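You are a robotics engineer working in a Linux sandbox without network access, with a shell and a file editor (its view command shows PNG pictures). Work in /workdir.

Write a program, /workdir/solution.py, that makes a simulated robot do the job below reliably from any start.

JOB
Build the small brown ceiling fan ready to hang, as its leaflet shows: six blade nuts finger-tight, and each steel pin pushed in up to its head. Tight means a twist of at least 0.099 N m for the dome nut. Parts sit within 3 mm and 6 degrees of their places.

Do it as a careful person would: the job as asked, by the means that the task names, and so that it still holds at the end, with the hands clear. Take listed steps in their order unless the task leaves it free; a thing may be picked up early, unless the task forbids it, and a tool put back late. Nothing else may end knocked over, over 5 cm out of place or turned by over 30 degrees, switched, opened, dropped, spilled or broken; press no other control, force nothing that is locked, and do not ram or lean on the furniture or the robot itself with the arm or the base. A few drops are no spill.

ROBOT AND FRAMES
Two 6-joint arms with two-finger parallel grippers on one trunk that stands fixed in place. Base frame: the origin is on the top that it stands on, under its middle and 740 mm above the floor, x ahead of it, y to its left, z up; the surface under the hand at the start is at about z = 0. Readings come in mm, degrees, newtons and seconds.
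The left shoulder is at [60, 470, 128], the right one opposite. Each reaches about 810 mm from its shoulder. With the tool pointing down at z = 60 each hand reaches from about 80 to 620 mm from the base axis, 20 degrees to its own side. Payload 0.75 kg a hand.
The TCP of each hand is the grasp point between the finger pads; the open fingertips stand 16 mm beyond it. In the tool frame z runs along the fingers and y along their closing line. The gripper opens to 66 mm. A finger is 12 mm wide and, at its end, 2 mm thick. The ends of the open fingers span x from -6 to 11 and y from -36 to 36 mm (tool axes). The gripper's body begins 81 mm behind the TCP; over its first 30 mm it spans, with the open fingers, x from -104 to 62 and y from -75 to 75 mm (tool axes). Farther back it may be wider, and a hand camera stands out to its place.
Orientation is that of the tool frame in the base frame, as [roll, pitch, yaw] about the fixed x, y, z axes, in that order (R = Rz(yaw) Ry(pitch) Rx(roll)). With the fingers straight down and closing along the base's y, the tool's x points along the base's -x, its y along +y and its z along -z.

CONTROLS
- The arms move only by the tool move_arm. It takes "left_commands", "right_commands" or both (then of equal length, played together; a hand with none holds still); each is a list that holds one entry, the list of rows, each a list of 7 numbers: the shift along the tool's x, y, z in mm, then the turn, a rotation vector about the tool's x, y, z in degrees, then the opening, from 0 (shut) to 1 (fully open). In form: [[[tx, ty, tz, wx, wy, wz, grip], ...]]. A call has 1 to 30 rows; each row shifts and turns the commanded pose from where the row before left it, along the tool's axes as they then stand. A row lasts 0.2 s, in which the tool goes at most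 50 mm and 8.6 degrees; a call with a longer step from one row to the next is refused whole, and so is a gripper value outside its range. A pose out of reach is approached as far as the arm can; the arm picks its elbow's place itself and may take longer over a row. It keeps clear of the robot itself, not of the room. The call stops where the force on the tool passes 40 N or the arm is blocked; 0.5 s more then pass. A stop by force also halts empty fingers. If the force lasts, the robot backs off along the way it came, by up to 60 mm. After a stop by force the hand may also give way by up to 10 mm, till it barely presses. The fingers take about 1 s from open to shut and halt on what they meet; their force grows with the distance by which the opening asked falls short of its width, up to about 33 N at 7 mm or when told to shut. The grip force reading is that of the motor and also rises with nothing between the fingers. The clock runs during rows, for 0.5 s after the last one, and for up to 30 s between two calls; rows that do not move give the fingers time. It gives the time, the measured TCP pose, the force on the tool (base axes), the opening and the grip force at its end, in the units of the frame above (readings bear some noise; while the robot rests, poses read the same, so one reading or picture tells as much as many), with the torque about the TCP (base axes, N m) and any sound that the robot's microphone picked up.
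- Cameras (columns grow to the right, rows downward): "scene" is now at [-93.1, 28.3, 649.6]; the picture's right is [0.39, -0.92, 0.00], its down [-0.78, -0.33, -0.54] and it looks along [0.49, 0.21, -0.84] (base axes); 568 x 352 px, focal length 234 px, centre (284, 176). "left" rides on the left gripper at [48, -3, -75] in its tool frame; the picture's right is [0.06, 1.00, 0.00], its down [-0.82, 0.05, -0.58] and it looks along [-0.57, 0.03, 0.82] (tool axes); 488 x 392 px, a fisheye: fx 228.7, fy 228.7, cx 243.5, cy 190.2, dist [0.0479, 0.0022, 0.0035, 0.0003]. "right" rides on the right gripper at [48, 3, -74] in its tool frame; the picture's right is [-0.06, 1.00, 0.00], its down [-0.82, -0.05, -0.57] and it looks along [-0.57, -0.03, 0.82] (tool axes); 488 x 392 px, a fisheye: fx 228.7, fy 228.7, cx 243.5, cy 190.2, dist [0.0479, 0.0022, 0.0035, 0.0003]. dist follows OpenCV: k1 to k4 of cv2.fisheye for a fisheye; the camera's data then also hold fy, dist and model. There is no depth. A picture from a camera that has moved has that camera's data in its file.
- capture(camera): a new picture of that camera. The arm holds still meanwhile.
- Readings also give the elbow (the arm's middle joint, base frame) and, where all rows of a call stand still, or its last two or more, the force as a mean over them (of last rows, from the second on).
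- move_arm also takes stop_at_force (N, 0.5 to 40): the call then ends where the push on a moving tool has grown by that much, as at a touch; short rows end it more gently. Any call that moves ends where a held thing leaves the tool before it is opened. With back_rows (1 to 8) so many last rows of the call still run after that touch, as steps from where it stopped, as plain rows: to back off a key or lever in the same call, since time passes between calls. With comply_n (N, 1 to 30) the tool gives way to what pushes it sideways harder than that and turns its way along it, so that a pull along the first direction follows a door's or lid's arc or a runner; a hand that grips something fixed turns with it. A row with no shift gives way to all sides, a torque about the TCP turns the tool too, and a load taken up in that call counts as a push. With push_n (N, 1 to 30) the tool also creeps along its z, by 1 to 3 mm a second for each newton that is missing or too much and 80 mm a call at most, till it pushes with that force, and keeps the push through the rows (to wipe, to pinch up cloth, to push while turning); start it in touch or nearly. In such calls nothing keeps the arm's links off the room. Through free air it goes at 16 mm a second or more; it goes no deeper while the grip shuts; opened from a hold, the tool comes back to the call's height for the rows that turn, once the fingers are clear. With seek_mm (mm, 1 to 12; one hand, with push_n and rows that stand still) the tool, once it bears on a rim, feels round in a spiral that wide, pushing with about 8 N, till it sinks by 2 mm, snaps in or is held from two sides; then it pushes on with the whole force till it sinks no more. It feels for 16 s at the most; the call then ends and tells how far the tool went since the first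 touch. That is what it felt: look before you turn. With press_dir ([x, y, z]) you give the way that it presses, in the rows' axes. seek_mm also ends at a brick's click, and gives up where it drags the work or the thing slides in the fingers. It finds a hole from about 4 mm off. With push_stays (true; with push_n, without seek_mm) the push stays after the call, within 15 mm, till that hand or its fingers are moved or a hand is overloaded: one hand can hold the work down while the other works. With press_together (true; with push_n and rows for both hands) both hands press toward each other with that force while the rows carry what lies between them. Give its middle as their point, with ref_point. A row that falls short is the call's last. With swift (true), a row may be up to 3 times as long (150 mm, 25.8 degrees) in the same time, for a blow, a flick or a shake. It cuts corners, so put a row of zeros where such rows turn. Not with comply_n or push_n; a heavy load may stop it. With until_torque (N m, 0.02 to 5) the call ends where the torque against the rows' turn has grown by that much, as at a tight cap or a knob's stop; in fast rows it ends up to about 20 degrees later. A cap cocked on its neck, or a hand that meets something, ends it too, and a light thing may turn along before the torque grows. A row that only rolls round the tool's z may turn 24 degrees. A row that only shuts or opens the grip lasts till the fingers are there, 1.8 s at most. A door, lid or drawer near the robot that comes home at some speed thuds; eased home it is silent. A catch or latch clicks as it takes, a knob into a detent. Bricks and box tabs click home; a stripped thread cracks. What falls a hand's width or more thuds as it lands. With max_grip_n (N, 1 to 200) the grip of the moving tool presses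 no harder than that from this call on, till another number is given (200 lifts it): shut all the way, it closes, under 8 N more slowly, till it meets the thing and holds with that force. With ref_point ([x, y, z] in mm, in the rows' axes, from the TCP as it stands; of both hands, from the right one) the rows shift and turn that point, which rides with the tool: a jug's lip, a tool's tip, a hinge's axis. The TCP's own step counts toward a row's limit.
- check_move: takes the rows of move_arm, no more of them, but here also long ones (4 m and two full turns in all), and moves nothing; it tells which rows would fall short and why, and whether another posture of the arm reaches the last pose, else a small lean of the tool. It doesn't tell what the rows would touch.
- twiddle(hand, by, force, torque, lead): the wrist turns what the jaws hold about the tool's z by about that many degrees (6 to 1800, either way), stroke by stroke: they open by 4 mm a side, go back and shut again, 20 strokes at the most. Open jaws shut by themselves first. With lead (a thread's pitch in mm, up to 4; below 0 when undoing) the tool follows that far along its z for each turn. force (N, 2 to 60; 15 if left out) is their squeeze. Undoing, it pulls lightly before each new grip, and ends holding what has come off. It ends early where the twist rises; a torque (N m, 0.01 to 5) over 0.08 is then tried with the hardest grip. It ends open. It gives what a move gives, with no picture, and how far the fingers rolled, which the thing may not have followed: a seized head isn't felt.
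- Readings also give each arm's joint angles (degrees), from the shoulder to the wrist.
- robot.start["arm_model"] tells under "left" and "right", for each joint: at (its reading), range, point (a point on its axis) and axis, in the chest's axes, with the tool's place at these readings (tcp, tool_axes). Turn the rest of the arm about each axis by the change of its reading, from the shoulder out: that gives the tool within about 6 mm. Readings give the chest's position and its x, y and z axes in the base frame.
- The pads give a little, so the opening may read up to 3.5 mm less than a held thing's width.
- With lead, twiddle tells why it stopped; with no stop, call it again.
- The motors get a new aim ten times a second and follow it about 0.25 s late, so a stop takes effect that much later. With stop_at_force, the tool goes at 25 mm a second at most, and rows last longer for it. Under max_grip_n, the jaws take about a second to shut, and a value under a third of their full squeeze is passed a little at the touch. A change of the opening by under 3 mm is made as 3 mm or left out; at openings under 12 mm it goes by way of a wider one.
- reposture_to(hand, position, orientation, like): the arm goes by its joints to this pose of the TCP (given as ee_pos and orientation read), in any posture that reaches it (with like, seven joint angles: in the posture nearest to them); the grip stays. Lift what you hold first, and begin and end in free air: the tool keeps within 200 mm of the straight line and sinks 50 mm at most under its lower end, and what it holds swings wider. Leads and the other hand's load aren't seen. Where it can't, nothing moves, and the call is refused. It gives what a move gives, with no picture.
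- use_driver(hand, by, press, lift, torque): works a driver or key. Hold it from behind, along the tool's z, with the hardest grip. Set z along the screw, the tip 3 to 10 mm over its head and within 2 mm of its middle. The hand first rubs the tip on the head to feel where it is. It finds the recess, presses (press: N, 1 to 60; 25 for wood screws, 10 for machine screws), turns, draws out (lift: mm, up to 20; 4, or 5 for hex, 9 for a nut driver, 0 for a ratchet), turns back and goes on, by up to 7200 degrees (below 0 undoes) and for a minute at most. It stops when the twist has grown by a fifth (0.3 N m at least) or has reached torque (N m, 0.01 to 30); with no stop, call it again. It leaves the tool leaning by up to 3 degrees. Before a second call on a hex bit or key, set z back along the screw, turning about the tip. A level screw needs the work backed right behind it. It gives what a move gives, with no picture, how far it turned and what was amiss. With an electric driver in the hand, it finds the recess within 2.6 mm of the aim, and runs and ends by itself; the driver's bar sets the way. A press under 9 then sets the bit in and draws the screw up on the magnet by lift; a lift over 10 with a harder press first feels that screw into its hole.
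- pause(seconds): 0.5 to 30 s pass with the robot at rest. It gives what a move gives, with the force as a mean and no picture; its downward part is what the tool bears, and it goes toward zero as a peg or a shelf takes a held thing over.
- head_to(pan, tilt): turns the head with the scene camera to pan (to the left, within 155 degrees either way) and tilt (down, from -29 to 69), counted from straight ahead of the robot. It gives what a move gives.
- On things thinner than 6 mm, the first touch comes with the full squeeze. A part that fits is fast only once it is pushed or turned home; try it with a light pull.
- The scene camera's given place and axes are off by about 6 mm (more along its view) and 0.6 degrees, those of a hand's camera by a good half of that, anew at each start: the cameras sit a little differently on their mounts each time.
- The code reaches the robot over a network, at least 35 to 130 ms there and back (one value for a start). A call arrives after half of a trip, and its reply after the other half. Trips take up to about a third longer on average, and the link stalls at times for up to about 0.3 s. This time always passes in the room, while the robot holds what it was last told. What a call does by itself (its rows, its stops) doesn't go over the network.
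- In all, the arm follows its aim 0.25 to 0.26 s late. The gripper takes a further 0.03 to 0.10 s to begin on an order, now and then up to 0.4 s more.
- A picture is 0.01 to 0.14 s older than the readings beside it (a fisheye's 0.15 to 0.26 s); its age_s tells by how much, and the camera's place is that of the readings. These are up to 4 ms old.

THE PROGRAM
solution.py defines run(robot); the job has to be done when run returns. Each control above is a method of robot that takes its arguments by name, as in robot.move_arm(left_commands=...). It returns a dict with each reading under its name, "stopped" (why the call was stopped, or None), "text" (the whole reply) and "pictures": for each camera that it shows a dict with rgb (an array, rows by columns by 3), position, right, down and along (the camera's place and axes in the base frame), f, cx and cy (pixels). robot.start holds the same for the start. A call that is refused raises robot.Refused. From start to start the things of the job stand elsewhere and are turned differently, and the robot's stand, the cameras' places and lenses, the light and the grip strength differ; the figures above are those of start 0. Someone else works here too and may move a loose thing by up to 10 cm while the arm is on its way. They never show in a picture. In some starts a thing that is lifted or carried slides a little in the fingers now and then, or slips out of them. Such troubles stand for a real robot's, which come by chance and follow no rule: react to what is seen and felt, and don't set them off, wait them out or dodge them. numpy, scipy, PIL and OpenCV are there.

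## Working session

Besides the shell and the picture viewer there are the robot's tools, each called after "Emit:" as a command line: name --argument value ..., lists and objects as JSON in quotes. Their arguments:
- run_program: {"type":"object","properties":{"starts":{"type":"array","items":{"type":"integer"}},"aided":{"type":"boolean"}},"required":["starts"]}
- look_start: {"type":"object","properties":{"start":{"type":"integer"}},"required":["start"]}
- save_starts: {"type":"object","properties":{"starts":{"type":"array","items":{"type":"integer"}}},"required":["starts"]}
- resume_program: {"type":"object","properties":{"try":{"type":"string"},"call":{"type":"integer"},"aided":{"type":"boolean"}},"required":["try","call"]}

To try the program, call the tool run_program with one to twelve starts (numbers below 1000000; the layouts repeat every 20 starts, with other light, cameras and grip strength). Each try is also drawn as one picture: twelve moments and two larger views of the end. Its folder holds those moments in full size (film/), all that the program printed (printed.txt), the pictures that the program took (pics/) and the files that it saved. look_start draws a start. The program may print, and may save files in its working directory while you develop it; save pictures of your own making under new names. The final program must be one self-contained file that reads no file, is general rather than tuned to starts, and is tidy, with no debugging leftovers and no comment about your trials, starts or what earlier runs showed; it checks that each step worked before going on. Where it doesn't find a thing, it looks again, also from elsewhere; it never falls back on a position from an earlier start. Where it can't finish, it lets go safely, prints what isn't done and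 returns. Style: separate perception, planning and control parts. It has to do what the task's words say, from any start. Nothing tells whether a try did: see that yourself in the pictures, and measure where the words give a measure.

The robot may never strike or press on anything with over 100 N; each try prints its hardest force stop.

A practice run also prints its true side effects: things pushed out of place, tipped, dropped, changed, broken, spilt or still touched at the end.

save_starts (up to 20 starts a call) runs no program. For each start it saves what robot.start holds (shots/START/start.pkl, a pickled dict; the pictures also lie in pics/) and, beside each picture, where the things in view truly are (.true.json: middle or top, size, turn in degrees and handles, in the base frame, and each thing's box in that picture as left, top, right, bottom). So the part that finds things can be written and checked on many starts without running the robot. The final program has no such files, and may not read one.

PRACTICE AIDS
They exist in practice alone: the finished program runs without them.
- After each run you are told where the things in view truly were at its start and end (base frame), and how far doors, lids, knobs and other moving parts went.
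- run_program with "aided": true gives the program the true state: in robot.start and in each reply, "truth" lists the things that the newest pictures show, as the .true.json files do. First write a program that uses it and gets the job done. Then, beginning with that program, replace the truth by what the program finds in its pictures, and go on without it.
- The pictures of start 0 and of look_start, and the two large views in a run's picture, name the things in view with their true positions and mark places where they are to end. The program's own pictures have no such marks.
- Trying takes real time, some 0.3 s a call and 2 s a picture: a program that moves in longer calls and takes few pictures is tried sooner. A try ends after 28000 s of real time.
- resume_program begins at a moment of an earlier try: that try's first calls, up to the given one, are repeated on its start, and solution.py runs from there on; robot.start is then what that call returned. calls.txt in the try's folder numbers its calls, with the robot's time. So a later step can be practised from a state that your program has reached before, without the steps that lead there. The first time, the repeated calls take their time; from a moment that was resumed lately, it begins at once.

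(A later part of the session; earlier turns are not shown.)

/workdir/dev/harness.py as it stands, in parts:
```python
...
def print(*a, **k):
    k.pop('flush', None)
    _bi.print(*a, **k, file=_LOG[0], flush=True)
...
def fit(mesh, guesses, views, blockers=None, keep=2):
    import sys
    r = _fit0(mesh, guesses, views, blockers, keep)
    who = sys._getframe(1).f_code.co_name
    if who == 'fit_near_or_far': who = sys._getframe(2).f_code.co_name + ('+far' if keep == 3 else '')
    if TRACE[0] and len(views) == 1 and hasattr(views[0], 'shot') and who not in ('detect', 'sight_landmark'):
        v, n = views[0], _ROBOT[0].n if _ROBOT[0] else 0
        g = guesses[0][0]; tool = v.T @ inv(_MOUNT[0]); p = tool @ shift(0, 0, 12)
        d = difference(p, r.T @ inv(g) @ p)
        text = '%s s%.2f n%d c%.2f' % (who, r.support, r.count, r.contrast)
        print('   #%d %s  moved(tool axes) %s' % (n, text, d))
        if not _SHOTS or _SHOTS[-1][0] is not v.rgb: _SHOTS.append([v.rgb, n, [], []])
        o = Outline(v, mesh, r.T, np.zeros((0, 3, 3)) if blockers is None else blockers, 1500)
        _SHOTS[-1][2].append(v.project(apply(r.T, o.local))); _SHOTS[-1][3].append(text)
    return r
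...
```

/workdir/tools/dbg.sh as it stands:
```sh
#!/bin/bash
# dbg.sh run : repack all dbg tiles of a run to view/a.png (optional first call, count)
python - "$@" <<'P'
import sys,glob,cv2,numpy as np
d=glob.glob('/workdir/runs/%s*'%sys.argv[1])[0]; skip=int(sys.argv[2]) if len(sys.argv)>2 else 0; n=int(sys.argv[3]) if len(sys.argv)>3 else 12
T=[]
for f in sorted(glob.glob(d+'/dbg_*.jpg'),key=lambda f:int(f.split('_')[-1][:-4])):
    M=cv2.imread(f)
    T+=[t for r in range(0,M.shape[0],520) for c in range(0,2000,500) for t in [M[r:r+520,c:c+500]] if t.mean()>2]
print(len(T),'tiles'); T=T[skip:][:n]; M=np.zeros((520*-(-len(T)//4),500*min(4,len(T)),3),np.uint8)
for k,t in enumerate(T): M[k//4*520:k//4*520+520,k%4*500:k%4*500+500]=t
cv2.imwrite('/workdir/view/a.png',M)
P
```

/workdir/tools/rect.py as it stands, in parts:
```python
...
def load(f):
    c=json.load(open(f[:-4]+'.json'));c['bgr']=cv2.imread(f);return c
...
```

```bash
cd /workdir; cat src/g_grasps.py
```

```text
# ======================================================================================
# Planning: how to hold a part so that it can be taken at one place and left at another
# ======================================================================================

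APPROACH = 45.0
SQUEEZE = {NUT: 10, REEL: 15}
PINCHED, PINCH_WIDE, PINCH_EDGE, PINCH_TILT = 38.0, FULL_OPENING - 10, 7.0, 9.0


class Grasp:
    """A way to hold a part whose width between the pads is known.

    The tool has a yaw and a lean in the part's frame, and a spin about its own z. The point lies depth beyond its TCP
    and pad along its x. A grasp that does not mount is good for moving the part on the table only.
    """

    def __init__(self, point, yaw, lean, depth, width, cost, mounts=True, pad=4.0, slack=12.0, spin=0.0):
        self.point, self.T = point, pose(point, pointing(yaw, lean)) @ turn(z=spin) @ shift(-pad, 0, -depth)
        self.width, self.opening, self.cost, self.mounts = width, width + slack, cost, mounts


def tips_over(height, lean):
    """The height of the fingertips' middle when their lower corner is at that height."""
    return height + 5.2 * abs(np.sin(np.radians(lean)))


def both_ways(*leans):
    return [sign * lean for lean in leans for sign in (1, -1)]


GRASPS = {
    BLADE: [Grasp((50, 0, tips_over(3, lean)), yaw, lean, 16, 21, abs(lean) / 30 + yaw / 180, yaw == 0, slack=16)
            for yaw in (0, 180) for lean in [0] + both_ways(10, 20, 30)],
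    NUT: [Grasp((0, 0, 1.8), 0, 0, 16, 13, 0, pad=0)]
    + [Grasp((0, 0, tips_over(1.2, lean)), 0, lean, 14.5, 14.2, 0.3 + abs(lean) / 100, False, slack=7)
       for lean in (10, 20, 25, 30, 35, 42, 49, 55, -20, -35, -45)],
    ROD: [Grasp((0, 0, 170), 90, lean, 6, 20, abs(lean - 12) / 40) for lean in (0, 12, 24)],
    PIN: [Grasp((1.5, 0, -5), 0, lean, 16, 12.5, cost, slack=10) for lean, cost in ((120, 0), (126, 0), (133, 1))],
    BELL: [Grasp((0, 0, 60.5), 0, lean, 9, 34, abs(lean - 60) / 40 if lean > 0 else 0.8)
           for lean in (52, 60, 68, -48, -56)]
    + [Grasp((0, 0, tips_over(54, lean)), 0, lean, 16, 34, 0.3, False) for lean in (0, 25)],
    RING: [Grasp((0, 0, 8), 0, lean, 13, 36, abs(lean - 54) / 40) for lean in (44, 50, 54, 57)]
    + [Grasp((0, 0, tips_over(1.5, lean)), 0, lean, 16, 36, 0.3, False) for lean in (0, 25, -25)],
    CUP: [Grasp((8 * np.sign(lean), side * 42, 44), 0, lean, 16, 4, abs(lean - 45) / 40 if lean > 0 else 0.8)
          for side in (-1, 1) for lean in (35, 45, 55, -40)]
    + [Grasp((0, 42, 41), 0, 0, 16, 4, 0.3, False)],
    SHACKLE: [Grasp((0, 0, 50), 0, lean, 9, 28, abs(lean - 35) / 40, abs(lean) > 15)
              for lean in (0, 25, 35, 45, 55, -25, -40)],
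    REEL: [Grasp((0, 0, 0), 0, lean, 11, 30, abs(lean - 55) / 80) for lean in (45, 55, 65, -46, -60)],
}


def rescue_grasps(height, yaws, depth, width, leans=(), slack=12.0):
    """Grasps for a part that lies on its side: from above, leaning either way."""
    return [Grasp((0, 0, height), yaw, lean, depth, width, 1 + abs(abs(lean) - 90) / 60, False, slack=slack)
            for yaw in yaws for lean in both_ways(65, 90, 115) + list(leans)]


GRASPS[NUT] += rescue_grasps(5, [0], 14, 14.2, both_ways(77, 103), 7)
GRASPS[NUT] += [Grasp((0, 0, 7.5), 0, 90, 13.5, 15, 1.5, False, slack=7, spin=spin) for spin in (90, -90)]
GRASPS[ROD] += [grasp for z in (65, 90, 115) for grasp in rescue_grasps(z, [90], 11, 20, (50, -45), 10)]
GRASPS[PIN] += rescue_grasps(-5, [0], 14, 12.5, slack=9) + rescue_grasps(20, [0], 14.5, 6, slack=10)
GRASPS[RING] += rescue_grasps(6, [0], 10, 36)
GRASPS[SHACKLE] += rescue_grasps(22, [0, 90], 10, 28, (45, 55, -42), 10)
GRASPS[REEL] += rescue_grasps(0, [0], 11, 30, (0, 25, -25))


class Place:
    """A pose at which a part is taken or left; turns about its z by the period do as well (0: by any angle).

    The way leads out of a fit, in the room's axes. A part that lies free has none.
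    """

    def __init__(self, T, period, way=None):
        self.T, self.period, self.way = T, period, way


class Stance:
    """A grasp at a place: the poses of part and tool, the way out for the two, and the way back for the hand alone."""

    def __init__(self, grasp, T, way, back, cost):
        self.grasp, self.T, self.tool, self.way, self.back, self.cost = grasp, T, T @ grasp.T, way, back, cost


def reachable_stances(planner, kind, place, grasp, near):
    points, margins = hand_skin(grasp.opening)
    step = 5 if kind is NUT and place.period and not grasp.mounts else place.period or 15
    for flip, angle in itertools.product((0, 180) if kind is REEL else (0,), np.arange(0, 360, step)):
        T = place.T @ turn(x=flip) @ turn(z=angle)
        tool = T @ grasp.T
        roll = abs(angle_between(tool[:3, 1], EZ) - 90)
        if tool[2, 2] > 0 or place.way is None and roll > 8 or (apply(tool, points)[:, 2] - margins).min() < -1.5:
            continue
        up, rear = APPROACH * EZ, -APPROACH * tool[:3, 2]
        ways = [(up, rear), (up, up), (3 * EZ + rear, rear)] if place.way is None else [(place.way, rear)]
        for rank, (way, back) in enumerate(ways[:1 if tool[2, 2] < -0.999 else 3]):
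            postures = [planner.posture(moved(tool, step)) for step in (0 * way, way, back)]
            if all(q is not None for q in postures):
                cost = np.mean([planner.strain(q) for q in postures]) * 2 + planner.length(postures[0], near) / 1500
                yield Stance(grasp, T, way, back, cost + roll / 30 + 0.3 * rank)


def best_stance(planner, kind, places, grasp, obstacles, near, carrying=True):
    """The cheapest stance with a free way for the open hand and for the loaded one, or None."""
    best, load = None, apply(inv(grasp.T), kind.skin)
    options = [s for place in places for s in reachable_stances(planner, kind, place, grasp, near)]
    for s in sorted(options, key=lambda s: s.cost):
        if best and s.cost >= best.cost:
            break
        away = moved(s.tool, s.way)
        gap = planner.least_gap([s.tool, moved(s.tool, s.back)], obstacles, grasp.opening)
        if gap >= 0:
            gap = min(gap, planner.least_gap([s.tool, away], obstacles, grasp.width))
        loaded = [blend(s.tool, away, 0.2), away] if places[0].way is None and kind is not ROD else [away]
        if gap >= 0 and (not carrying or planner.least_gap(loaded, obstacles, grasp.width, load) >= 0):
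            s.cost += 2 * ramp(gap, 8, 0) ** 2
            best = s if best is None or s.cost < best.cost else best
    return best


def plan_transfer(planner, kind, start, ends, obstacles, near):
    """The stances in which to take a part and to leave it at one of the ends, or None."""
    best, least = None, np.inf
    for grasp in sorted(GRASPS[kind], key=lambda g: g.cost):
        if grasp.cost + 0.5 < least and (grasp.mounts or ends[0].way is None):
            first = best_stance(planner, kind, [start], grasp, obstacles, near)
            last = first and best_stance(planner, kind, ends, grasp, obstacles, planner.posture(first.tool))
            if last and grasp.cost + first.cost + last.cost < least:
                best, least = (first, last), grasp.cost + first.cost + last.cost
    return best


def stances_at(planner, kind, places, obstacles, near, grasps=None):
    """The best stance for each grasp that can be had at one of the places."""
    for grasp in GRASPS[kind] if grasps is None else grasps:
        options = (best_stance(planner, kind, [place], grasp, obstacles, near) for place in places)
        yield from itertools.islice(filter(None, options), 1)


def ways_to_take(planner, thing, obstacles, near):
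    return stances_at(planner, thing.kind, [Place(thing.T, thing.kind.period)], obstacles, near)


def pinching(bore, attitude, edge, width):
    """The tool's pose for a pinch of that width, with the far fingertip that short of a bore's line.

    The tool is tilted, so that the near finger covers the pin's head while the far one lets its point pass.
    """
    R = pointing(*attitude)
    side = np.sign(R[1, 1])
    far = bore @ pose((0, -14, 0), R) @ shift(z=-edge)
    return far @ turn(x=side * PINCH_TILT) @ shift(-4.4, side * width / 2, -FINGERTIP)


def pinch_attitude(planner, bore, obstacles):
    """The yaw and lean in which to pinch a pin, with the camera looking down on it if that can be had."""
    costs = {}
    for attitude in [(180, -lean) for lean in (25, 35, 45, 55)] + [(0, lean) for lean in (0, 15, 30, 40, 50)]:
        tools = [pinching(bore, attitude, PINCH_EDGE + back, PINCH_WIDE) for back in (0, APPROACH)]
        gap = min(planner.least_gap(tools, obstacles, FULL_OPENING),
                  planner.least_gap([pinching(bore, attitude, PINCH_EDGE, PINCHED)], obstacles, PINCHED + 18))
        if gap >= 0:
            strain = sum(planner.strain(planner.posture(tool)) for tool in tools)
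            costs[attitude] = strain + abs(attitude[1] + 35) / 100 + ramp(gap, 4, 0)
    if not costs:
        raise Trouble("the pin cannot be reached to press it home")
    return min(costs, key=costs.get)


def free_spots(kind, rest, lumps, near, area=(90, 560, -160, 515), cell=5.0):
    """Places at which a part may be laid down in a resting pose, the roomiest first."""
    low = np.array(area[::2])
    grid = np.ones(((np.array(area[1::2]) - low) / cell).astype(int)[::-1], np.uint8)
    grid[[0, -1]] = grid[:, [0, -1]] = 0
    for lump, T in lumps:
        if apply(T, lump.corners)[:, 2].min() < 130:
            blank(grid, (apply(T, lump.corners)[:, :2] - low) / cell, 1)
    clearance = cell * cv2.distanceTransform(grid, cv2.DIST_L2, 5)
    points = brick(np.arange(area[0], area[1], 10), np.arange(area[2], area[3], 10), [0])
    lying, scores = tilt_of(rest) > 45, []
    period = kind.period if kind.period > 60 or lying else 0
    yaws = range(-135, 181, 45) if lying else (0, -25, 25, -50, 50, -90, 90) if period else (0,)
    for yaw in yaws:
        outline = thinned(apply(turn(z=yaw) @ rest, kind.skin)[:, :2], 12)
        gaps = lookup(clearance, (points[:, None, :2] + outline - low) / cell).min(1)
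        score = np.minimum(gaps, 60) - np.linalg.norm(points[:, :2] - near[:2], axis=1) / 25 - abs(yaw) / (40 if lying else 10)
        scores.append(np.where(gaps > 10, score, -np.inf))
    scores = np.array(scores)
    while np.isfinite(scores.max()):
        i, k = np.unravel_index(scores.argmax(), scores.shape)
        yield Place(pose(points[k]) @ turn(z=yaws[i]) @ rest, period)
        scores[i, np.linalg.norm(points - points[k], axis=1) < 35] = -np.inf


class Joint:
    """How a part goes onto its host. The seat, the way out of it and the peek are in the host's frame.

    The two begin to hold each other at that depth along the way, with the tip of the part leading. At the peek the
    camera sees both. The play is the covariance of the seated part's pose, and the side, a yaw and a lean of the
    tool, is the one from which the result is best checked.
    """

    def __init__(self, kind, host, seat, period, depth, peek, play, way=EZ, tip=0.0, side=None):
        self.kind, self.host, self.seat, self.period, self.depth = kind, host, seat, period, depth
        self.peek, self.play, self.way, self.tip, self.side = np.array(peek, float), play, way, tip * EZ, side

    def place(self, host, reach=None):
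        """Where the part is carried to, with the way to the height of the peek, or by that reach."""
        short = self.depth - 4 if self.kind is NUT else 0
        return Place(host.T @ moved(self.seat, short * self.way), self.period,
                     (reach or self.peek @ self.way - short) * host.T[:3, :3] @ self.way)


def blade_joint(seat):
    play = spread([0.6, 0.6, 0.6, 1, 5, 1], shift(x=14), np.eye(4))
    return Joint(BLADE, MOTOR, seat, 360, STUD_TOP - DECK, seat[:3, :3] @ (-28, 0, 30), play)


def nut_joint(seat, side):
    seat = seat @ shift(0, side * STUD_SIDE, PLATE)
    return Joint(NUT, MOTOR, seat, 0, STUD_TOP - DECK - PLATE, 34 * EZ, spread([0.3, 0.3, 0.5, 1, 1, 20]))


def socket_joint(kind, host, z, side):
    play = spread([0.3, 0.3, 0.2, 0.6, 0.6, 3], shift(z=14), np.eye(4))
    return Joint(kind, host, shift(z=z), 180, 28, 44 * EZ, play, side=side)


def sleeve_joint(kind, z, bore=0.0):
    play = spread([0.7, 0.7, 0.3, 1, 1, 0.1])
    return Joint(kind, ROD, shift(z=z), 0, ROD_LENGTH - z - bore, (ROD_LENGTH - z + 16) * EZ, play, tip=bore)


def pin_joint(host, z):
    play = spread([0.3, 0.3, 0.5, 1.5, 1.5, 0.1])
    return Joint(PIN, host, shift(0, 14, z) @ turn(x=90), 0, PIN_LENGTH, (0, 52, -5), play, EY, PIN_LENGTH, (0, 45))


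BLADE_JOINTS = [(blade_joint(seat), [nut_joint(seat, side) for side in (-1, 1)]) for seat in stud_pairs()]
HANGER_JOINTS = [
    socket_joint(ROD, MOTOR, COLLAR, (-90, 45)), pin_joint(ROD, ROD_HOLES[0]),
    sleeve_joint(BELL, -13, 49), sleeve_joint(RING, 53), sleeve_joint(CUP, 65),
    socket_joint(SHACKLE, ROD, ROD_HOLES[1] - SHACKLE_HOLES[0], (-90, 45)), pin_joint(SHACKLE, SHACKLE_HOLES[0]),
    Joint(REEL, SHACKLE, shift(z=SHACKLE_HOLES[1]) @ turn(x=90), 0, 26, 42 * EZ, spread([0.4, 0.4, 0.7, 1, 1, 0.1]),
          side=(0, 45)),
    pin_joint(SHACKLE, SHACKLE_HOLES[1])]
```

```bash
cd /workdir; sed -n 95,300p src/c_vision.py
```

```text
    def smooth(self):
        return blurred(self.rgb.astype(np.float32), 0.6)

    @lru_cache(6)
    def colour(self):
        """Redness, yellowness and brightness, as logarithms."""
        r, g, b = np.moveaxis(np.log(blurred(self.rgb.astype(np.float32), 0.8) + 4), 2, 0)
        return np.dstack([r - g, g - b, g])

    def table_colour(self):
        """The median colour of the table top in front of the robot."""
        grid = brick(np.arange(130, 530, 8), np.arange(-500, 500, 8), [0])
        seen = self.colour().reshape(-1, 3)[self.pixels(self.project(grid[self.shows(grid)]))]
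        if self.tint is not None:
            seen = seen[np.abs(seen[:, :2] - self.tint[:2]).max(1) < 0.05]
        return np.median(seen, axis=0) if len(seen) > 40 else self.tint

    @lru_cache(40)
    def paint(self, paint):
        """For each pixel, from 0 to 1, how much it looks like that paint."""
        if self.table is None:
            self.table = self.table_colour()
        tint = self.table if self.tint is None else self.tint
        red, yellow, light = np.moveaxis(self.colour() - np.float32([*tint[:2], self.table[2]]), 2, 0)
        return {BROWN: lambda: ramp(red - 0.2 * yellow, 0.04, 0.12) * ramp(yellow, 0.4, 0.28),
                BRASS: lambda: ramp(yellow - 0.5 * np.maximum(red, 0), 0.15, 0.35),
                STEEL: lambda: ramp(-red - yellow, 0.08, 0.22) * ramp(light, -1.1, -0.7),
                BLACK: lambda: ramp(-red - yellow, 0.02, 0.15) * ramp(light, -0.35, -0.7),
                CREAM: lambda: ramp(light, 0.15, 0.4) * ramp(red, -0.02, -0.08),
                SHADE: lambda: ramp(light, -0.5, -1.3)}[paint]().astype(np.float32)

    @lru_cache(20)
    def edges(self):
        """Strength of the edges at each pixel, up to 127, for eight directions of their normals."""
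        image = self.colour() * np.float32([3, 1.5, 1])
        gx, gy = (cv2.Sobel(image, cv2.CV_32F, *order, scale=0.125) for order in ((1, 0), (0, 1)))
        xx, xy, yy = (np.einsum("ijk,ijk->ij", a, b) for a, b in ((gx, gx), (gx, gy), (gy, gy)))
        slopes = [np.sqrt(np.abs(xx * c * c + 2 * xy * c * s + yy * s * s))
                  for c, s in drum((1, 0), sides=16)[:8, :2].astype(np.float32)]
        excess = [np.maximum(slopes[k] - 1.3 * slopes[k - 4] - 0.008, 0) for k in range(8)]
        return [np.uint8(127.4 * e / (e + 0.04)) for e in excess]

    @lru_cache(16)
    def edges_within(self, reach):
        """The same for edges within reach of each pixel, less what is usual round it."""
        kernel = cv2.getStructuringElement(cv2.MORPH_ELLIPSE, (2 * reach - 1,) * 2)
        wide = [cv2.dilate(e, kernel) for e in self.edges()]
        return np.stack([np.int8((e - np.float32(0.6) * cv2.blur(e, (10 * reach + 5,) * 2)) * self.free).ravel()
                         for e in wide])


def hidden(eye, points, triangles):
    """Which of the points lie behind one of the triangles."""
    t, d = (triangles - eye).astype(np.float32), (points - eye).astype(np.float32)
    if not len(t) or not len(d):
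        return np.zeros(len(d), bool)
    axis = unit(unit(d).mean(0))
    cone = np.arccos(np.clip(unit(d) @ axis, -1, 1).min())
    centres, sizes = t.mean(1), np.linalg.norm(t - t.mean(1, keepdims=True), axis=2).max(1)
    ranges = np.linalg.norm(centres, axis=1)
    off = np.arccos(np.clip(centres @ axis / ranges, -1, 1)) - np.arcsin(np.minimum(sizes / ranges, 1))
    normals = np.cross(t[:, 1] - t[:, 0], t[:, 2] - t[:, 0])
    depths = (normals * t[:, 0]).sum(1)
    keep = (depths < 0) & ((off < cone) | (sizes > ranges))
    t, behind = t[keep], d @ normals[keep].T < depths[keep]
    for i in range(3):
        behind &= d @ np.cross(t[:, i - 1], t[:, i]).T <= 0
    return behind.any(1)


class Outline:
    """Points along those edges of a mesh that a view shows, with outward normals in the picture."""

    def __init__(self, view, mesh, T, blockers, most=400):
        self.view = view
        eye = apply(inv(T), view.eye)
        e = mesh.edges
        sight = unit(eye - (e[:, :3] + e[:, 3:6]) / 2)
        f1, f2 = (e[:, 6:9] * sight).sum(1), (e[:, 9:12] * sight).sum(1)
        marks = e[:, 12] == Mesh.MARK
        rims = ((f1 > 0) != (f2 > 0)) & ~marks
        keep = np.where(marks, f1 > 0.25, rims | (e[:, 12] == Mesh.CREASE) & (f1 > 0))
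        e, sight, marks, rims = e[keep], sight[keep], marks[keep], rims[keep]
        a, b = apply(T, e[:, :3]), apply(T, e[:, 3:6])
        ends = np.r_[0, np.cumsum(np.minimum(np.linalg.norm(view.project(a) - view.project(b), axis=1), 600))]
        self.spacing = max(2.0, ends[-1] / most / 2)
        s = np.arange(self.spacing / 2, ends[-1], self.spacing)
        i = np.searchsorted(ends, s) - 1
        points = a[i] + ((s - ends[i]) / (ends[i + 1] - ends[i]))[:, None] * (b[i] - a[i])
        inside = view.shows(points)
        i, points = i[inside], points[inside]
        R = T[:3, :3]
        lift = np.where(marks[:, None], e[:, 6:9], unit(e[:, 6:9] + e[:, 9:12]))
        lifted = points + (0.25 * lift + 0.4 * sight)[i] @ R.T
        seen = ~hidden(view.eye, lifted, np.vstack([apply(T, mesh.triangles), blockers]))
        i, points = i[seen], points[seen]
        uv = view.project(points)
        along = unit(view.project(points + 0.05 * unit(b - a)[i]) - uv)
        outward = view.project(points + 0.05 * np.where(marks[:, None], e[:, 9:12], lift)[i] @ R.T) - uv
        normals = along[:, ::-1] * (-1, 1)
        self.normals = normals * np.where((normals * outward).sum(1) < 0, -1, 1)[:, None]
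        self.local, self.paints = apply(inv(T), points), e[i, 13].astype(int)
        self.rims, self.borders = rims[i], (rims | marks)[i]

    def __len__(self):
        return len(self.local)

    def slopes(self, T):
        """The points' pixels, and how these move as the pose is nudged."""
        uv = self.view.project(apply(T, self.local))
        moves = [self.view.project(apply(nudged(T, step), self.local)) - uv for step in 0.01 * np.eye(6)]
        return uv, np.stack(moves, -1) / 0.01

    def contrast(self, uv, gap):
        """How much more of its paint lies inside than outside each border point."""
        result = np.zeros(uv.shape[:-1], np.float32)
        for paint in np.unique(self.paints[self.borders]):
            k = self.borders & (self.paints == paint)
            image, step = self.view.paint(paint).ravel(), gap * self.normals[k]
            result[..., k] = (image[self.view.pixels(uv[..., k, :] - step)]
                              - image[self.view.pixels(uv[..., k, :] + step)])
        return result

    def crossings(self, uv, reach):
        """Offsets along the normals at which the picture has edges, and the strengths of these."""
        s = np.arange(-reach - 1, reach + 1.01, 0.5)
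        line = uv[:, None] + s[:, None] * self.normals[:, None]
        along = self.normals[:, None, ::-1] * (-1, 1)
        profile = sum(lookup(self.view.smooth(), line + k * along) for k in (-1, 0, 1)) / 3
        slope = np.linalg.norm(profile[:, 2:] - profile[:, :-2], axis=2)
        left, mid, right = slope[:, :-2], slope[:, 1:-1], slope[:, 2:]
        offsets = s[2:-2] + 0.25 * np.clip((left - right) / np.minimum(left - 2 * mid + right, -1e-6), -1, 1)
        relative = np.maximum(mid - 1.5, 0) / (profile[:, 2:-2].mean(2) + 25)
        strengths = ((mid > left) & (mid >= right)) * relative ** 2 / (relative ** 2 + 0.07 ** 2)
        gain = self.contrast(np.moveaxis(line[:, 2:-2], 1, 0), 2.0).T
        return offsets, strengths * np.where(self.borders[:, None], 0.75 + 0.35 * gain, 0.6)


class Fit:
    """A fitted pose with its covariance, and how well the pictures bear it out."""

    def __init__(self, T, C, information=None, support=0.0, count=0, score=0.0, contrast=0.0):
        self.T, self.C, self.information = T, C, information
        self.support, self.count, self.score, self.contrast = support, count, score, contrast


def outlines(views, mesh, T, blockers, most=400):
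    found = [Outline(view, mesh, T, blockers, most) for view in views]
    return [o for o in found if len(o) >= 6]


def search(mesh, T, C, views, blockers, keep):
    """The best few poses on a grid over all that the covariance C allows, with the grid's step in pixels."""
    found = outlines(views, mesh, T, blockers, 160)
    if not found:
        return [], 0
    slopes = [o.slopes(T) for o in found]
    values, vectors = np.linalg.eigh(C)
    root = vectors * np.sqrt(np.maximum(values, 0))
    across = np.vstack([np.einsum("ni,nij->nj", o.normals, J) for o, (_, J) in zip(found, slopes)]) @ root
    powers, axes = np.linalg.eigh(2 * across.T @ across / len(across))
    pixels = np.sqrt(np.maximum(powers, 1e-9))
    if pixels.max() < 1.2:
        return [(0.0, T)], 1
    for reach in (1, 2, 3, 4, 6, 8, 12):
        counts = np.rint(2.4 * pixels / (reach + 1.2) - 0.2)
        if np.prod(2 * counts + 1) * len(across) < 2.5e6:
            break
    ranges = [np.arange(-n, n + 1) * (reach + 1.2) / p for n, p in zip(counts, pixels)]
    grid = np.stack(np.meshgrid(*ranges), -1).reshape(-1, 6)
    grid = grid[(grid ** 2).sum(1) < 8]
    steps = grid @ (root @ axes).T
    scores = -0.01 * (grid ** 2).sum(1)
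    for o, (uv, J) in zip(found, slopes):
        places = np.float32(uv) + (np.float32(steps) @ np.float32(J.reshape(-1, 6).T)).reshape(len(steps), -1, 2)
        bins = np.rint(np.arctan2(o.normals[:, 1], o.normals[:, 0]) * 8 / np.pi).astype(int) % 8
        edges = o.view.edges_within(reach)[bins, o.view.pixels(places)] / np.float32(127)
        scores += (edges + 0.4 * o.contrast(places, reach + 1.5)).sum(1) / len(across)
    best = []
    while len(best) < keep and scores.max() > (0.7 * best[0][0] if best else -9):
        k = scores.argmax()
        best.append((scores[k], nudged(T, steps[k])))
        scores[np.linalg.norm((grid - grid[k]) * pixels, axis=1) < 1.9 * (reach + 1.2)] = -9
    return best, reach


def refine(mesh, T, guess, C, views, blockers, widths):
    """Draw the pose T to the nearest edges, within ever fewer pixels. The last unknown is the edges' swell."""
    prior = np.diag(np.full(7, 1 / 0.25 ** 2))
    prior[:6, :6] = np.linalg.inv(C + 1e-6 * np.eye(6))
    for width in widths:
        found = outlines(views, mesh, T, blockers)
        if not found:
            return Fit(guess, C)
        rows, offsets, strengths, contrasts = [], [], [], []
        for o in found:
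            uv, J = o.slopes(T)
            rows.append(np.c_[np.einsum("ni,nij->nj", o.normals, J), o.borders])
            crossing, strength = o.crossings(uv, np.ceil(2.5 * width))
            offsets.append(crossing), strengths.append(strength), contrasts.append(o.contrast(uv, 2.0)[o.rims])
        A, offsets, strengths = np.vstack(rows), np.vstack(offsets), np.vstack(strengths)
        trust = min(1.0, 150 / len(A)) / 0.5 ** 2
        away, step = np.r_[difference(guess, T), 0], np.zeros(7)
        for sigma in width * np.array([1, 1, 0.85, 0.7, 0.7, 0.7]):
            weights = strengths * np.exp(-0.5 * ((offsets - (A @ step)[:, None]) / sigma) ** 2)
            total = weights.sum(1)
```

```bash
cd /workdir; cat src/f_planning.py
```

```text
# ======================================================================================
# Planning: free space and ways through it
# ======================================================================================

class Trouble(Exception):
    """A step cannot go on as it was planned."""


class Obstacles:
    """Convex lumps at their places, over the table."""

    def __init__(self, placed):
        self.planes = [lump.planes @ inv(T) for lump, T in placed]
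        self.middles = np.array([apply(T, lump.middle) for lump, T in placed])
        self.radii = np.array([lump.radius for lump, _ in placed])

    def gap(self, points, margins, limit=30.0, table=True):
        """The least distance of the points, less their margins, to anything; at most limit."""
        least = min(limit, (points[:, 2] - margins).min()) if table else limit
        near = cdist(points, self.middles) - self.radii - margins[:, None] < least
        for k in np.nonzero(near.any(0))[0]:
            planes, chosen = self.planes[k], near[:, k]
            least = min(least, ((points[chosen] @ planes[:, :3].T + planes[:, 3]).max(1) - margins[chosen]).min())
        return least

    def gap_to(self, thing):
        points = apply(thing.T, thing.kind.skin)
        return self.gap(points, np.zeros(len(points)), 500.0, table=False)


class Room:
    """All that is known to stand on the table."""

    def __init__(self, shoulders):
        self.things, self.holders, self.boards = [], [], []
        self.fixtures = [(Lump(drum((55, 0), (55, 110)), 100), np.eye(4)),
                         (Lump(drum((40, 110), (40, 700)), 100), np.eye(4))]
        for x, y, _ in shoulders:
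            self.fixtures += [(Lump(drum((108, 0), (108, 25), (70, 60)), 100), shift(x, y)),
                              (Lump(drum((75, 0), (75, 170)), 100), shift(x, y))]

    def loose(self, kind=None):
        return [t for t in self.things if not t.fitted and kind in (None, t.kind)]

    def others(self, *things):
        return [t for t in self.things if t not in things]

    def obstacles(self, without=(), extra=()):
        return Obstacles(self.fixtures + self.boards + self.holders + lumps_of(self.others(*without)) + list(extra))


def finger_skin():
    corners = finger_corners(0, 1)
    return np.vstack([Lump(np.vstack([a, b]), spacing).skin
                      for a, b, spacing in zip(corners, corners[1:], (3.5, 6, 8, 10, 10))])


FINGER_SKIN = finger_skin()
BODY_SKIN = np.vstack([Lump(points, 14).skin for points in HAND_BODY])


def hand_skin(width):
    """Points on the hand, and margins for them that grow with their distance from the fingertips."""
    finger = FINGER_SKIN + (0, width / 2, 0)
    points = np.vstack([finger, finger * (1, -1, 1), BODY_SKIN])
    return points, 0.6 + 0.045 * (FINGERTIP - points[:, 2])


class Planner:
    """Postures and routes of one arm."""

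    REACH = np.array([7.5, 7.5, 6.0, 3.5, 3.5, 3.0])

    def __init__(self, calibration):
        self.calibration, self.chain = calibration, calibration.chain
        self.limits = self.chain.limits + (6, -6)
        self.limits[2], self.limits[4, 0] = (24, 150), 14
        self.random = np.random.default_rng(0)

    def posture(self, T):
        q = self.calibration.solve(T)
        if q is None or (q < self.limits[:, 0]).any() or (q > self.limits[:, 1]).any():
            return None
        return q if np.hypot(*(T[:2, 3] - self.chain.shoulder[:2])) > 160 else None

    def strain(self, q):
        """A cost for postures near the joints' limits."""
        room = np.minimum(q - self.limits[:, 0], self.limits[:, 1] - q)
        return float((ramp(room, 25, 0) ** 2).sum())

    def gap(self, q, obstacles, width, load=None, table=True):
        """Free distance round the arm; load holds the points of what it carries, in the tool's axes."""
        frames = self.calibration.frames(q)
        shoulder, elbow, wrist = (frames[k][:3, 3] for k in (1, 2, 4))
        links = np.vstack([np.linspace(shoulder, elbow, 7)[4:], np.linspace(elbow, wrist, 9)])
        points, margins = hand_skin(width)
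        if load is not None:
            points, margins = np.vstack([points, load]), np.r_[margins, np.zeros(len(load))]
        points, margins = np.vstack([apply(frames[-1], points), links]), np.r_[margins, np.full(len(links), 52)]
        return obstacles.gap(points, margins, table=table)

    def least_gap(self, poses, obstacles, width, load=None):
        """The least distance to things along straight lines through the poses; below zero if there is no way."""
        least, last = 30.0, None
        for A, B in zip(poses, poses[1:] or poses):
            for s in np.linspace(0, 1, int(distance(A, B) / 12) + 2):
                q = self.posture(blend(A, B, s))
                if q is None or last is not None and np.abs(q - last).max() > 25:
                    return -99.0
                least, last = min(least, self.gap(q, obstacles, width, load, table=False)), q
                if least < 0:
                    return least
        return least

    def length(self, a, b):
        return np.linalg.norm((a - b) * self.REACH, axis=-1)

    def route(self, start, goal, obstacles, width, load=None, margin=16.0, widening=0.12):
        """Postures between which the arm can go straight in its joints."""
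        ends = [(q, self.gap(q, obstacles, width, load) - 1) for q in (start, goal)]

        def free(a, b):
            n = int(self.length(a, b) / 12) + 2
            for k in self.random.permutation(n):
                q = a + (b - a) * k / (n - 1)
                needed = min([margin] + [gap + widening * self.length(q, end) for end, gap in ends])
                if self.gap(q, obstacles, width, load) < needed:
                    return False
            return True

        if free(start, goal):
            return [start, goal]
        trees = [[[start]], [[goal]]]
        for tree in trees:
            tool = self.calibration.tool(tree[0][0])
            for way in (EZ, -tool[:3, 2], unit(EZ - tool[:3, 2])):
                q = self.posture(moved(tool, 70 * way))
                if q is not None and free(tree[0][0], q):
                    tree.append(tree[0] + [q])
        for first, last in itertools.product(*trees):
            if free(first[-1], last[-1]):
                return shortened(first + last[::-1], free)
        for k in range(400):
            tree, other = trees[k % 2], trees[1 - k % 2]
            scatter = min(0.4 + k / 60, 2.5) * np.array([14, 12, 14, 14, 16, 25])
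            q = start + (goal - start) * self.random.random() + scatter * (self.random.normal(size=6) - np.eye(6)[1])
            q = np.clip(q, self.limits[:, 0], self.limits[:, 1])
            branch = min(tree, key=lambda path: self.length(path[-1], q))
            q = branch[-1] + (q - branch[-1]) * min(1.0, 300 / (self.length(branch[-1], q) + 1e-9))
            if self.posture(self.calibration.tool(q)) is None or not free(branch[-1], q):
                continue
            tree.append(branch + [q])
            meet = min(other, key=lambda path: self.length(path[-1], q))
            if free(q, meet[-1]):
                return shortened((tree[-1] + meet[::-1])[::-1 if k % 2 else 1], free)
        if margin > 5:
            return self.route(start, goal, obstacles, width, load, margin / 2, widening / 2)
        raise Trouble("no free way for the arm")

    def vantages(self, target, reach, attitudes, obstacles, width=FULL_OPENING, load=None):
        """Those postures with the given yaws and leans from which the camera sees a target beyond the fingers."""
        for yaw, lean in attitudes:
            tool = pose(target, pointing(yaw, lean))
            q = self.posture(tool @ pose(-self.calibration.mount()[:3, 3] - reach * (rot(-15 * EY) @ EZ)))
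            if q is not None and self.gap(q, obstacles, width, load) > 15:
                yield q


def shortened(path, free):
    result, i = [path[0]], 0
    while i < len(path) - 1:
        i = next(j for j in range(len(path) - 1, i, -1) if j == i + 1 or free(path[i], path[j]))
        result.append(path[i])
    return result
```

```bash
cd /workdir; export OPENBLAS_NUM_THREADS=1; sed -n 300,330p src/c_vision.py; cat > /tmp/a.py <<'E'
import pickle
L=pickle.load(open('/workdir/runs/030_start32/log.pkl','rb'))
for n in (93,94,95,96,162,163,165,166,177,188):
    r=L[n][2]
    if 'left_ee_pos' in r: print(n,r['left_ee_pos'],r['left_orientation'],r['left_joint angles'],r['left_wrist_force'],r['left_torque'])
E
python /tmp/a.py; grep -A14 "HAND_BODY =" src/*.py | cut -c1-170; grep -B1 -A10 "def finger_corners" src/*.py | cut -c1-170; tools/dbg.sh 030_start32 22 12
```

```text
            total = weights.sum(1)
            aims = (weights * offsets).sum(1) / (total + 1e-9)
            w = trust * total / (total + 0.25) / max(1.0, sigma)
            H = A.T @ (w[:, None] * A)
            step = np.linalg.solve(H + prior, A.T @ (w * aims) - prior @ away)
        T = nudged(T, step[:6])
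    near = (strengths * np.exp(-0.5 * ((offsets - (A @ step)[:, None]) / 0.8) ** 2)).max(1)
    borders = A[:, 6] > 0
    support = float(np.minimum(near[borders] / 0.5, 1).mean()) if borders.any() else 0.0
    contrasts = np.concatenate(contrasts)
    contrast = float(contrasts.mean()) if len(contrasts) else 0.0
    surprise = (away + step) @ prior @ (away + step)
    information = H[:6, :6] - np.outer(H[:6, 6], H[:6, 6]) / (H[6, 6] + prior[6, 6])
    return Fit(T, np.linalg.inv(information + prior[:6, :6]), information, support, len(A),
               near.mean() + 0.2 * contrast - 0.003 * surprise, contrast)


def fit(mesh, guesses, views, blockers=None, keep=2):
    """The pose of a mesh that best suits the views, near one of the guesses: pairs of pose and covariance."""
    blockers = np.zeros((0, 3, 3)) if blockers is None else blockers
    starts = []
    for guess, C in guesses:
        best, reach = search(mesh, guess, C, views, blockers, keep)
        starts += [(score, T, guess, C, reach) for score, T in best]
    results = [Fit(*guesses[0])]
    for _, T, guess, C, reach in sorted(starts, key=lambda s: -s[0])[:keep + (len(guesses) > 1)]:
        widths = [reach + 1.0] * (1 + (reach > 2)) + [2.0] * (reach > 1) + [1.3, 0.9]
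        results.append(refine(mesh, T, guess, C, views, blockers, widths))
    return max(results, key=lambda r: r.score if r.count else -9.0)
94 [152.3, 250.3, 31.0] [-178.2, -2.4, -103.6] [67.3, -9.9, 0.0, 142.6, -0.1, 44.3, 143.8] [0.6, -0.3, 2.6] [0.08, 0.0, -0.03]
95 [151.9, 250.0, 22.7] [-178.2, -2.4, -103.6] [67.4, -8.4, 0.0, 143.2, 0.0, 42.2, 143.8] [0.1, 0.3, 1.6] [0.14, 0.03, -0.04]
96 [151.8, 248.9, 17.9] [-178.1, -2.6, -103.5] [67.4, -7.5, 0.0, 143.6, 0.1, 40.7, 143.8] [-0.7, 1.1, 8.3] [0.15, 0.1, -0.05]
162 [251.1, 77.9, 117.6] [-179.3, -23.7, -147.9] [53.4, 17.7, 0.0, 90.8, 24.7, 74.2, 78.2] [-3.4, 4.6, -0.9] [-0.03, -0.12, 0.04]
163 [254.1, 64.7, 75.6] [-175.2, -22.3, -148.7] [54.6, 20.5, 0.0, 94.9, 25.4, 63.5, 75.5] [8.6, 3.4, 28.8] [2.06, -1.72, -0.23]
165 [262.0, 64.6, 68.8] [-173.3, -22.0, -149.1] [53.8, 20.8, 0.0, 95.9, 26.0, 60.9, 73.7] [7.7, 1.7, 24.4] [1.87, -1.3, -0.27]
166 [262.2, 64.9, 68.7] [-173.4, -22.0, -149.0] [53.8, 20.8, 0.0, 95.9, 25.9, 60.9, 73.8] [0.7, 0.1, -1.0] [0.0, -0.04, 0.02]
177 [258.7, 69.2, 70.7] [-174.2, -22.0, -147.7] [53.9, 19.8, 0.0, 97.0, 25.6, 61.1, 75.1] [-0.6, 1.1, -1.1] [-0.04, -0.02, 0.01]
188 [258.5, 65.4, 71.9] [-172.7, -21.3, -149.7] [54.4, 19.8, 0.0, 96.7, 25.2, 60.3, 74.0] [-0.6, 1.3, -0.3] [-0.09, -0.09, 0.05]
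src/b_parts.py:HAND_BODY = [brick((-18, 18), (-76, 76), (-103, -79)), brick((18, 62), (-23, 23), (-100, -78)),
src/b_parts.py-             brick((-106, -18), (-23, 23), (-138, -98)), drum((38, -103), (38, -200), sides=10)]
src/b_parts.py-
src/b_parts.py-
src/b_parts.py-def finger_corners(width, side):
src/b_parts.py-    return np.array([(x, side * (y + width / 2), z) for z, x0, x1, y0, y1 in FINGER
src/b_parts.py-                     for x, y in ((x0, y0), (x1, y0), (x1, y1), (x0, y1))]).reshape(-1, 4, 3)
src/b_parts.py-
src/b_parts.py:def finger_corners(width, side):
src/b_parts.py-    return np.array([(x, side * (y + width / 2), z) for z, x0, x1, y0, y1 in FINGER
src/b_parts.py-                     for x, y in ((x0, y0), (x1, y0), (x1, y1), (x0, y1))]).reshape(-1, 4, 3)
29 tiles
```

View /workdir/view/a.png

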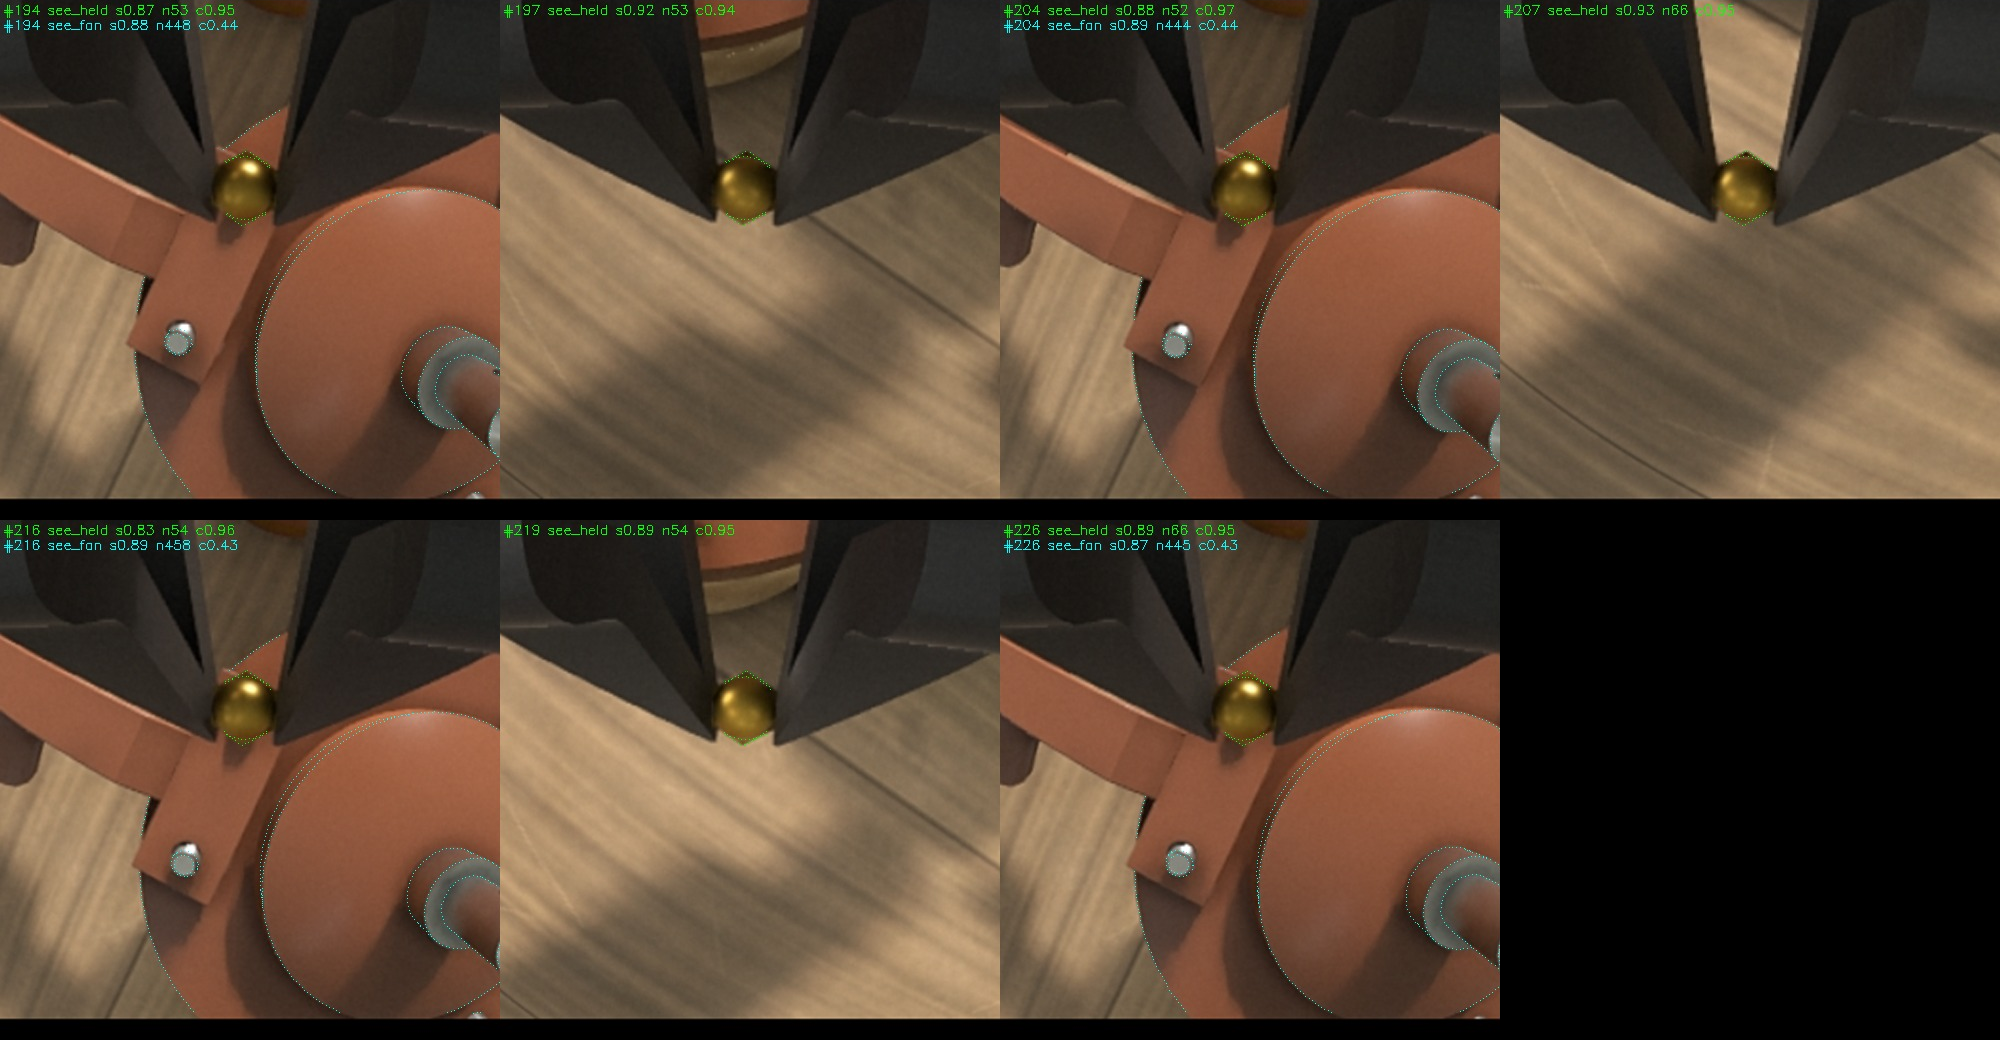

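```bash
cd /workdir/runs; for s in 30 31 32 33 34 35; do echo "--- $s"; awk '/^     hold/{h=$0} /^> set_nut/{printf "%s %s | ", $3, h; f=1} f&&/^< advance/{printf "%s ", $3} /^< turn_in/{print $0; f=0}' 030_start$s/log.txt | sed 's/  */ /g'; done; cd 030_start33; grep -v "^detect" log.txt | sed 's/moved(tool axes)//' | cut -c1-200 | tail -60
```

```text
--- 30
nut#1 hold [-0.81 -0.16 -1.96 -0.42 -0.39 0.4 ] | 8.64 < turn_in [1.14 1.26 8.79]
nut#1 hold [-0.27 0.28 -0.22 -0.27 0.14 0.39] | 7.86 < turn_in [-0.14 0.24 7.57]
nut#2 hold [-0.19 0.1 -1.32 -0.06 0.79 0.44] | 8.57 < turn_in [0.2 0.09 8. ]
nut#4 hold [-0.75 0.13 -1.7 0.15 -1.17 -0.13] | 9.12 < turn_in [-0.04 -0.19 7.92]
nut#5 hold [-0.55 0.08 -1.69 0.13 -0.24 -0.15] | 7.84 < turn_in [ 0.1 -0.18 7.82]
nut#7 hold [ 0.05 0.11 -2.1 0. -0.86 0.71] | 8.72 < turn_in [ 0.58 -0.41 6.9 ]
nut#8 hold [ 0.18 -0.02 -2.37 -0.36 -0.94 0.47] | 9.34 9.54 < turn_in [ 0.12 -0.14 5.61]
--- 31
nut#1 hold [-0.32 0.04 -1.72 -0.17 0.32 0.17] | 7.26 7.85 8.51 7.44 < turn_in [-0.45 -0.12 7.78]
nut#2 hold [-2.13 0.05 -1.3 0.14 0.13 0.34] | 7.98 < turn_in [ 0.23 -0.35 4.46]
nut#4 hold [-0.63 0.01 -1.8 -0.24 0.07 0.46] | 7.92 8.33 < turn_in [-0.49 -0.22 8.16]
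nut#5 hold [ 0.16 -0.02 -2.02 -0.16 -0.69 0.53] | 9.06 < turn_in [ 0.21 -0. 7.62]
nut#7 hold [-0.55 -0.24 -1.81 -0.9 -0.87 0.16] | 8.96 < turn_in [ 0.5 -0.3 7.14]
nut#8 hold [-0.5 0.06 -1.91 0.18 0.05 0.48] | 8.36 < turn_in [0.43 0.04 6.93]
--- 32
nut#1 hold [-0.87 -0.15 -2.14 -0.99 0.12 0.95] | 8.60 7.91 7.23 7.57 < turn_in [ 3.15 -1.02 9.22]
--- 33
nut#1 hold [-0.66 0.21 -1.92 -0.05 -0.35 0.22] | 9.88 < turn_in [0.2 0.52 7.35]
nut#2 hold [ 0.9 -0.02 -2.08 -0.47 -0.69 0.09] | 8.91 < turn_in [0.19 0.13 7.87]
--- 34
nut#1 hold [ 0.71 0.15 -1.9 0.04 0.13 0.12] | 6.88 7.59 < turn_in [1.4 0.71 9.79]
nut#1 hold [-0.3 -0.2 -1.67 -0.67 -1.81 0.77] | 8.56 < turn_in [-0.15 -0.24 7.58]
nut#2 hold [ 1.65 0.12 -1.68 -0.15 -0.55 -0.13] | 6.78 < turn_in [ 2.7 -1.11 8.8 ]
nut#2 hold [ 0.33 0.29 -2.03 0.39 -0.63 0.57] | 8.56 8.26 < turn_in [ 0.11 -0.01 7.77]
nut#4 hold [-1.21 0.1 -1.78 0.11 -1.23 0.31] | 9.29 < turn_in [ 1.9 -0.38 10.97]
nut#4 hold [-1.27 0.25 -0.43 0.12 -0.08 -0.45] | 7.69 < turn_in [ 0.2 -0.03 7.72]
nut#5 hold [-0.33 0.25 -2.43 -0.05 0.13 0.6 ] | 7.39 < turn_in [-1.04 1.62 7.48]
nut#5 hold [ 0.4 -0.09 -1.89 -0.55 -1.4 0.42] | 8.68 8.88 < turn_in [-2.65 2.39 6.76]
nut#5 hold [-0.2 0.02 -1.28 -0.27 0.44 0.65] | 9.59 10.86 7.97 < turn_in [-2.54 2.48 7.03]
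nut#5 hold [ 1.07 0.04 -1.01 -0.05 -1.3 0.08] | 8.15 7.67 < turn_in [-2.28 2.33 6.81]
nut#5 hold [ 1.35 0.08 -1.66 -0.25 -0.62 0.42] | 9.96 < turn_in [-1.76 2.56 6.55]
nut#5 hold [ 0.17 -0.06 -1.82 -0.42 -0.83 0.51] | 9.45 8.33 < turn_in [-2.47 2.5 6.69]
nut#5 hold [ 0.27 -0.08 -2.08 -0.43 -1.12 0.35] | 9.12 < turn_in [-6.27 1.64 4.53]
nut#5 hold [-0.42 -0.15 -1.72 -0.51 0.76 0.06] | 8.71 8.74 < turn_in [-5.06 2.07 5.37]
nut#5 hold [-1.05 -0.22 -0.46 -0.82 -1.2 0.35] | --- 35
nut#1 hold [-1.44 0.03 0.19 -0.05 0.52 0.5 ] | 6.93 < turn_in [ 1.32 -0.48 4.77]
nut#1 hold [-0.83 0.05 -1.47 0.13 0.18 0.23] | 7.86 < turn_in [-0.12 0.09 7.55]
nut#2 hold [ 0.26 0. -1.6 0.33 0.45 0.04] | 7.97 < turn_in [ 0.7 -0.43 4.51]
nut#4 hold [-0.38 0.05 -0.86 0.54 0.17 -0.17] | 7.55 < turn_in [-0.33 -0.13 8.03]
nut#5 hold [-1.05 -0.01 -1.25 -0.13 0.54 0.59] | 7.34 < turn_in [-0.03 0.45 7.91]
> screw_on nut#4  @375
> start_nut nut#4  @375
> park nut(389,227,6)  @375
trouble: no way to move the nut aside
> withdraw left  @375
> screw_on nut#4  @377
> start_nut nut#4  @377
> park nut(389,227,6)  @377
trouble: no way to move the nut aside
> withdraw left  @377
> screw_on nut#4  @379
> start_nut nut#4  @379
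> park nut(389,227,6)  @379
trouble: no way to move the nut aside
> withdraw left  @379
> screw_on nut#4  @381
> start_nut nut#4  @381
> park nut(389,227,6)  @381
trouble: no way to move the nut aside
Traceback (most recent call last):
  File "solution.py", line 2276, in persist
    return step(*arguments)
  File "solution.py", line 2935, in f
    r = f0(self, *a, **k)
  File "solution.py", line 2693, in screw_on
    self.start_nut(joint)
    ~~~~~~~~~~~~~~^^^^^^^
  File "solution.py", line 2935, in f
    r = f0(self, *a, **k)
  File "solution.py", line 2608, in start_nut
    seat = self.fetch(joint, motor)
  File "solution.py", line 2442, in fetch
    self.park(things[0])
    ~~~~~~~~~^^^^^^^^^^^
  File "solution.py", line 2935, in f
    r = f0(self, *a, **k)
  File "solution.py", line 2365, in park
    raise Trouble(f"no way to move the {kind.name} aside")
<run_path>.Trouble: no way to move the nut aside

During handling of the above exception, another exception occurred:

Traceback (most recent call last):
  File "solution.py", line 2910, in run
    experiment(R, job)
    ~~~~~~~~~~^^^^^^^^
  File "solution.py", line 2970, in experiment
    job.build()
    ~~~~~~~~~^^
  File "solution.py", line 2738, in build
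    self.fix_blade(joint, nuts)
    ~~~~~~~~~~~~~~^^^^^^^^^^^^^
  File "solution.py", line 2721, in fix_blade
    self.persist(self.screw_on, nut)
    ~~~~~~~~~~~~^^^^^^^^^^^^^^^^^^^^
  File "solution.py", line 2280, in persist
    raise Trouble(str(trouble))
<run_path>.Trouble: no way to move the nut aside

maxrss 289 calls 381 t 727.0 cpu 87 {'reposture_to': 6, 'move_arm': 668, 'capture': 121}
```

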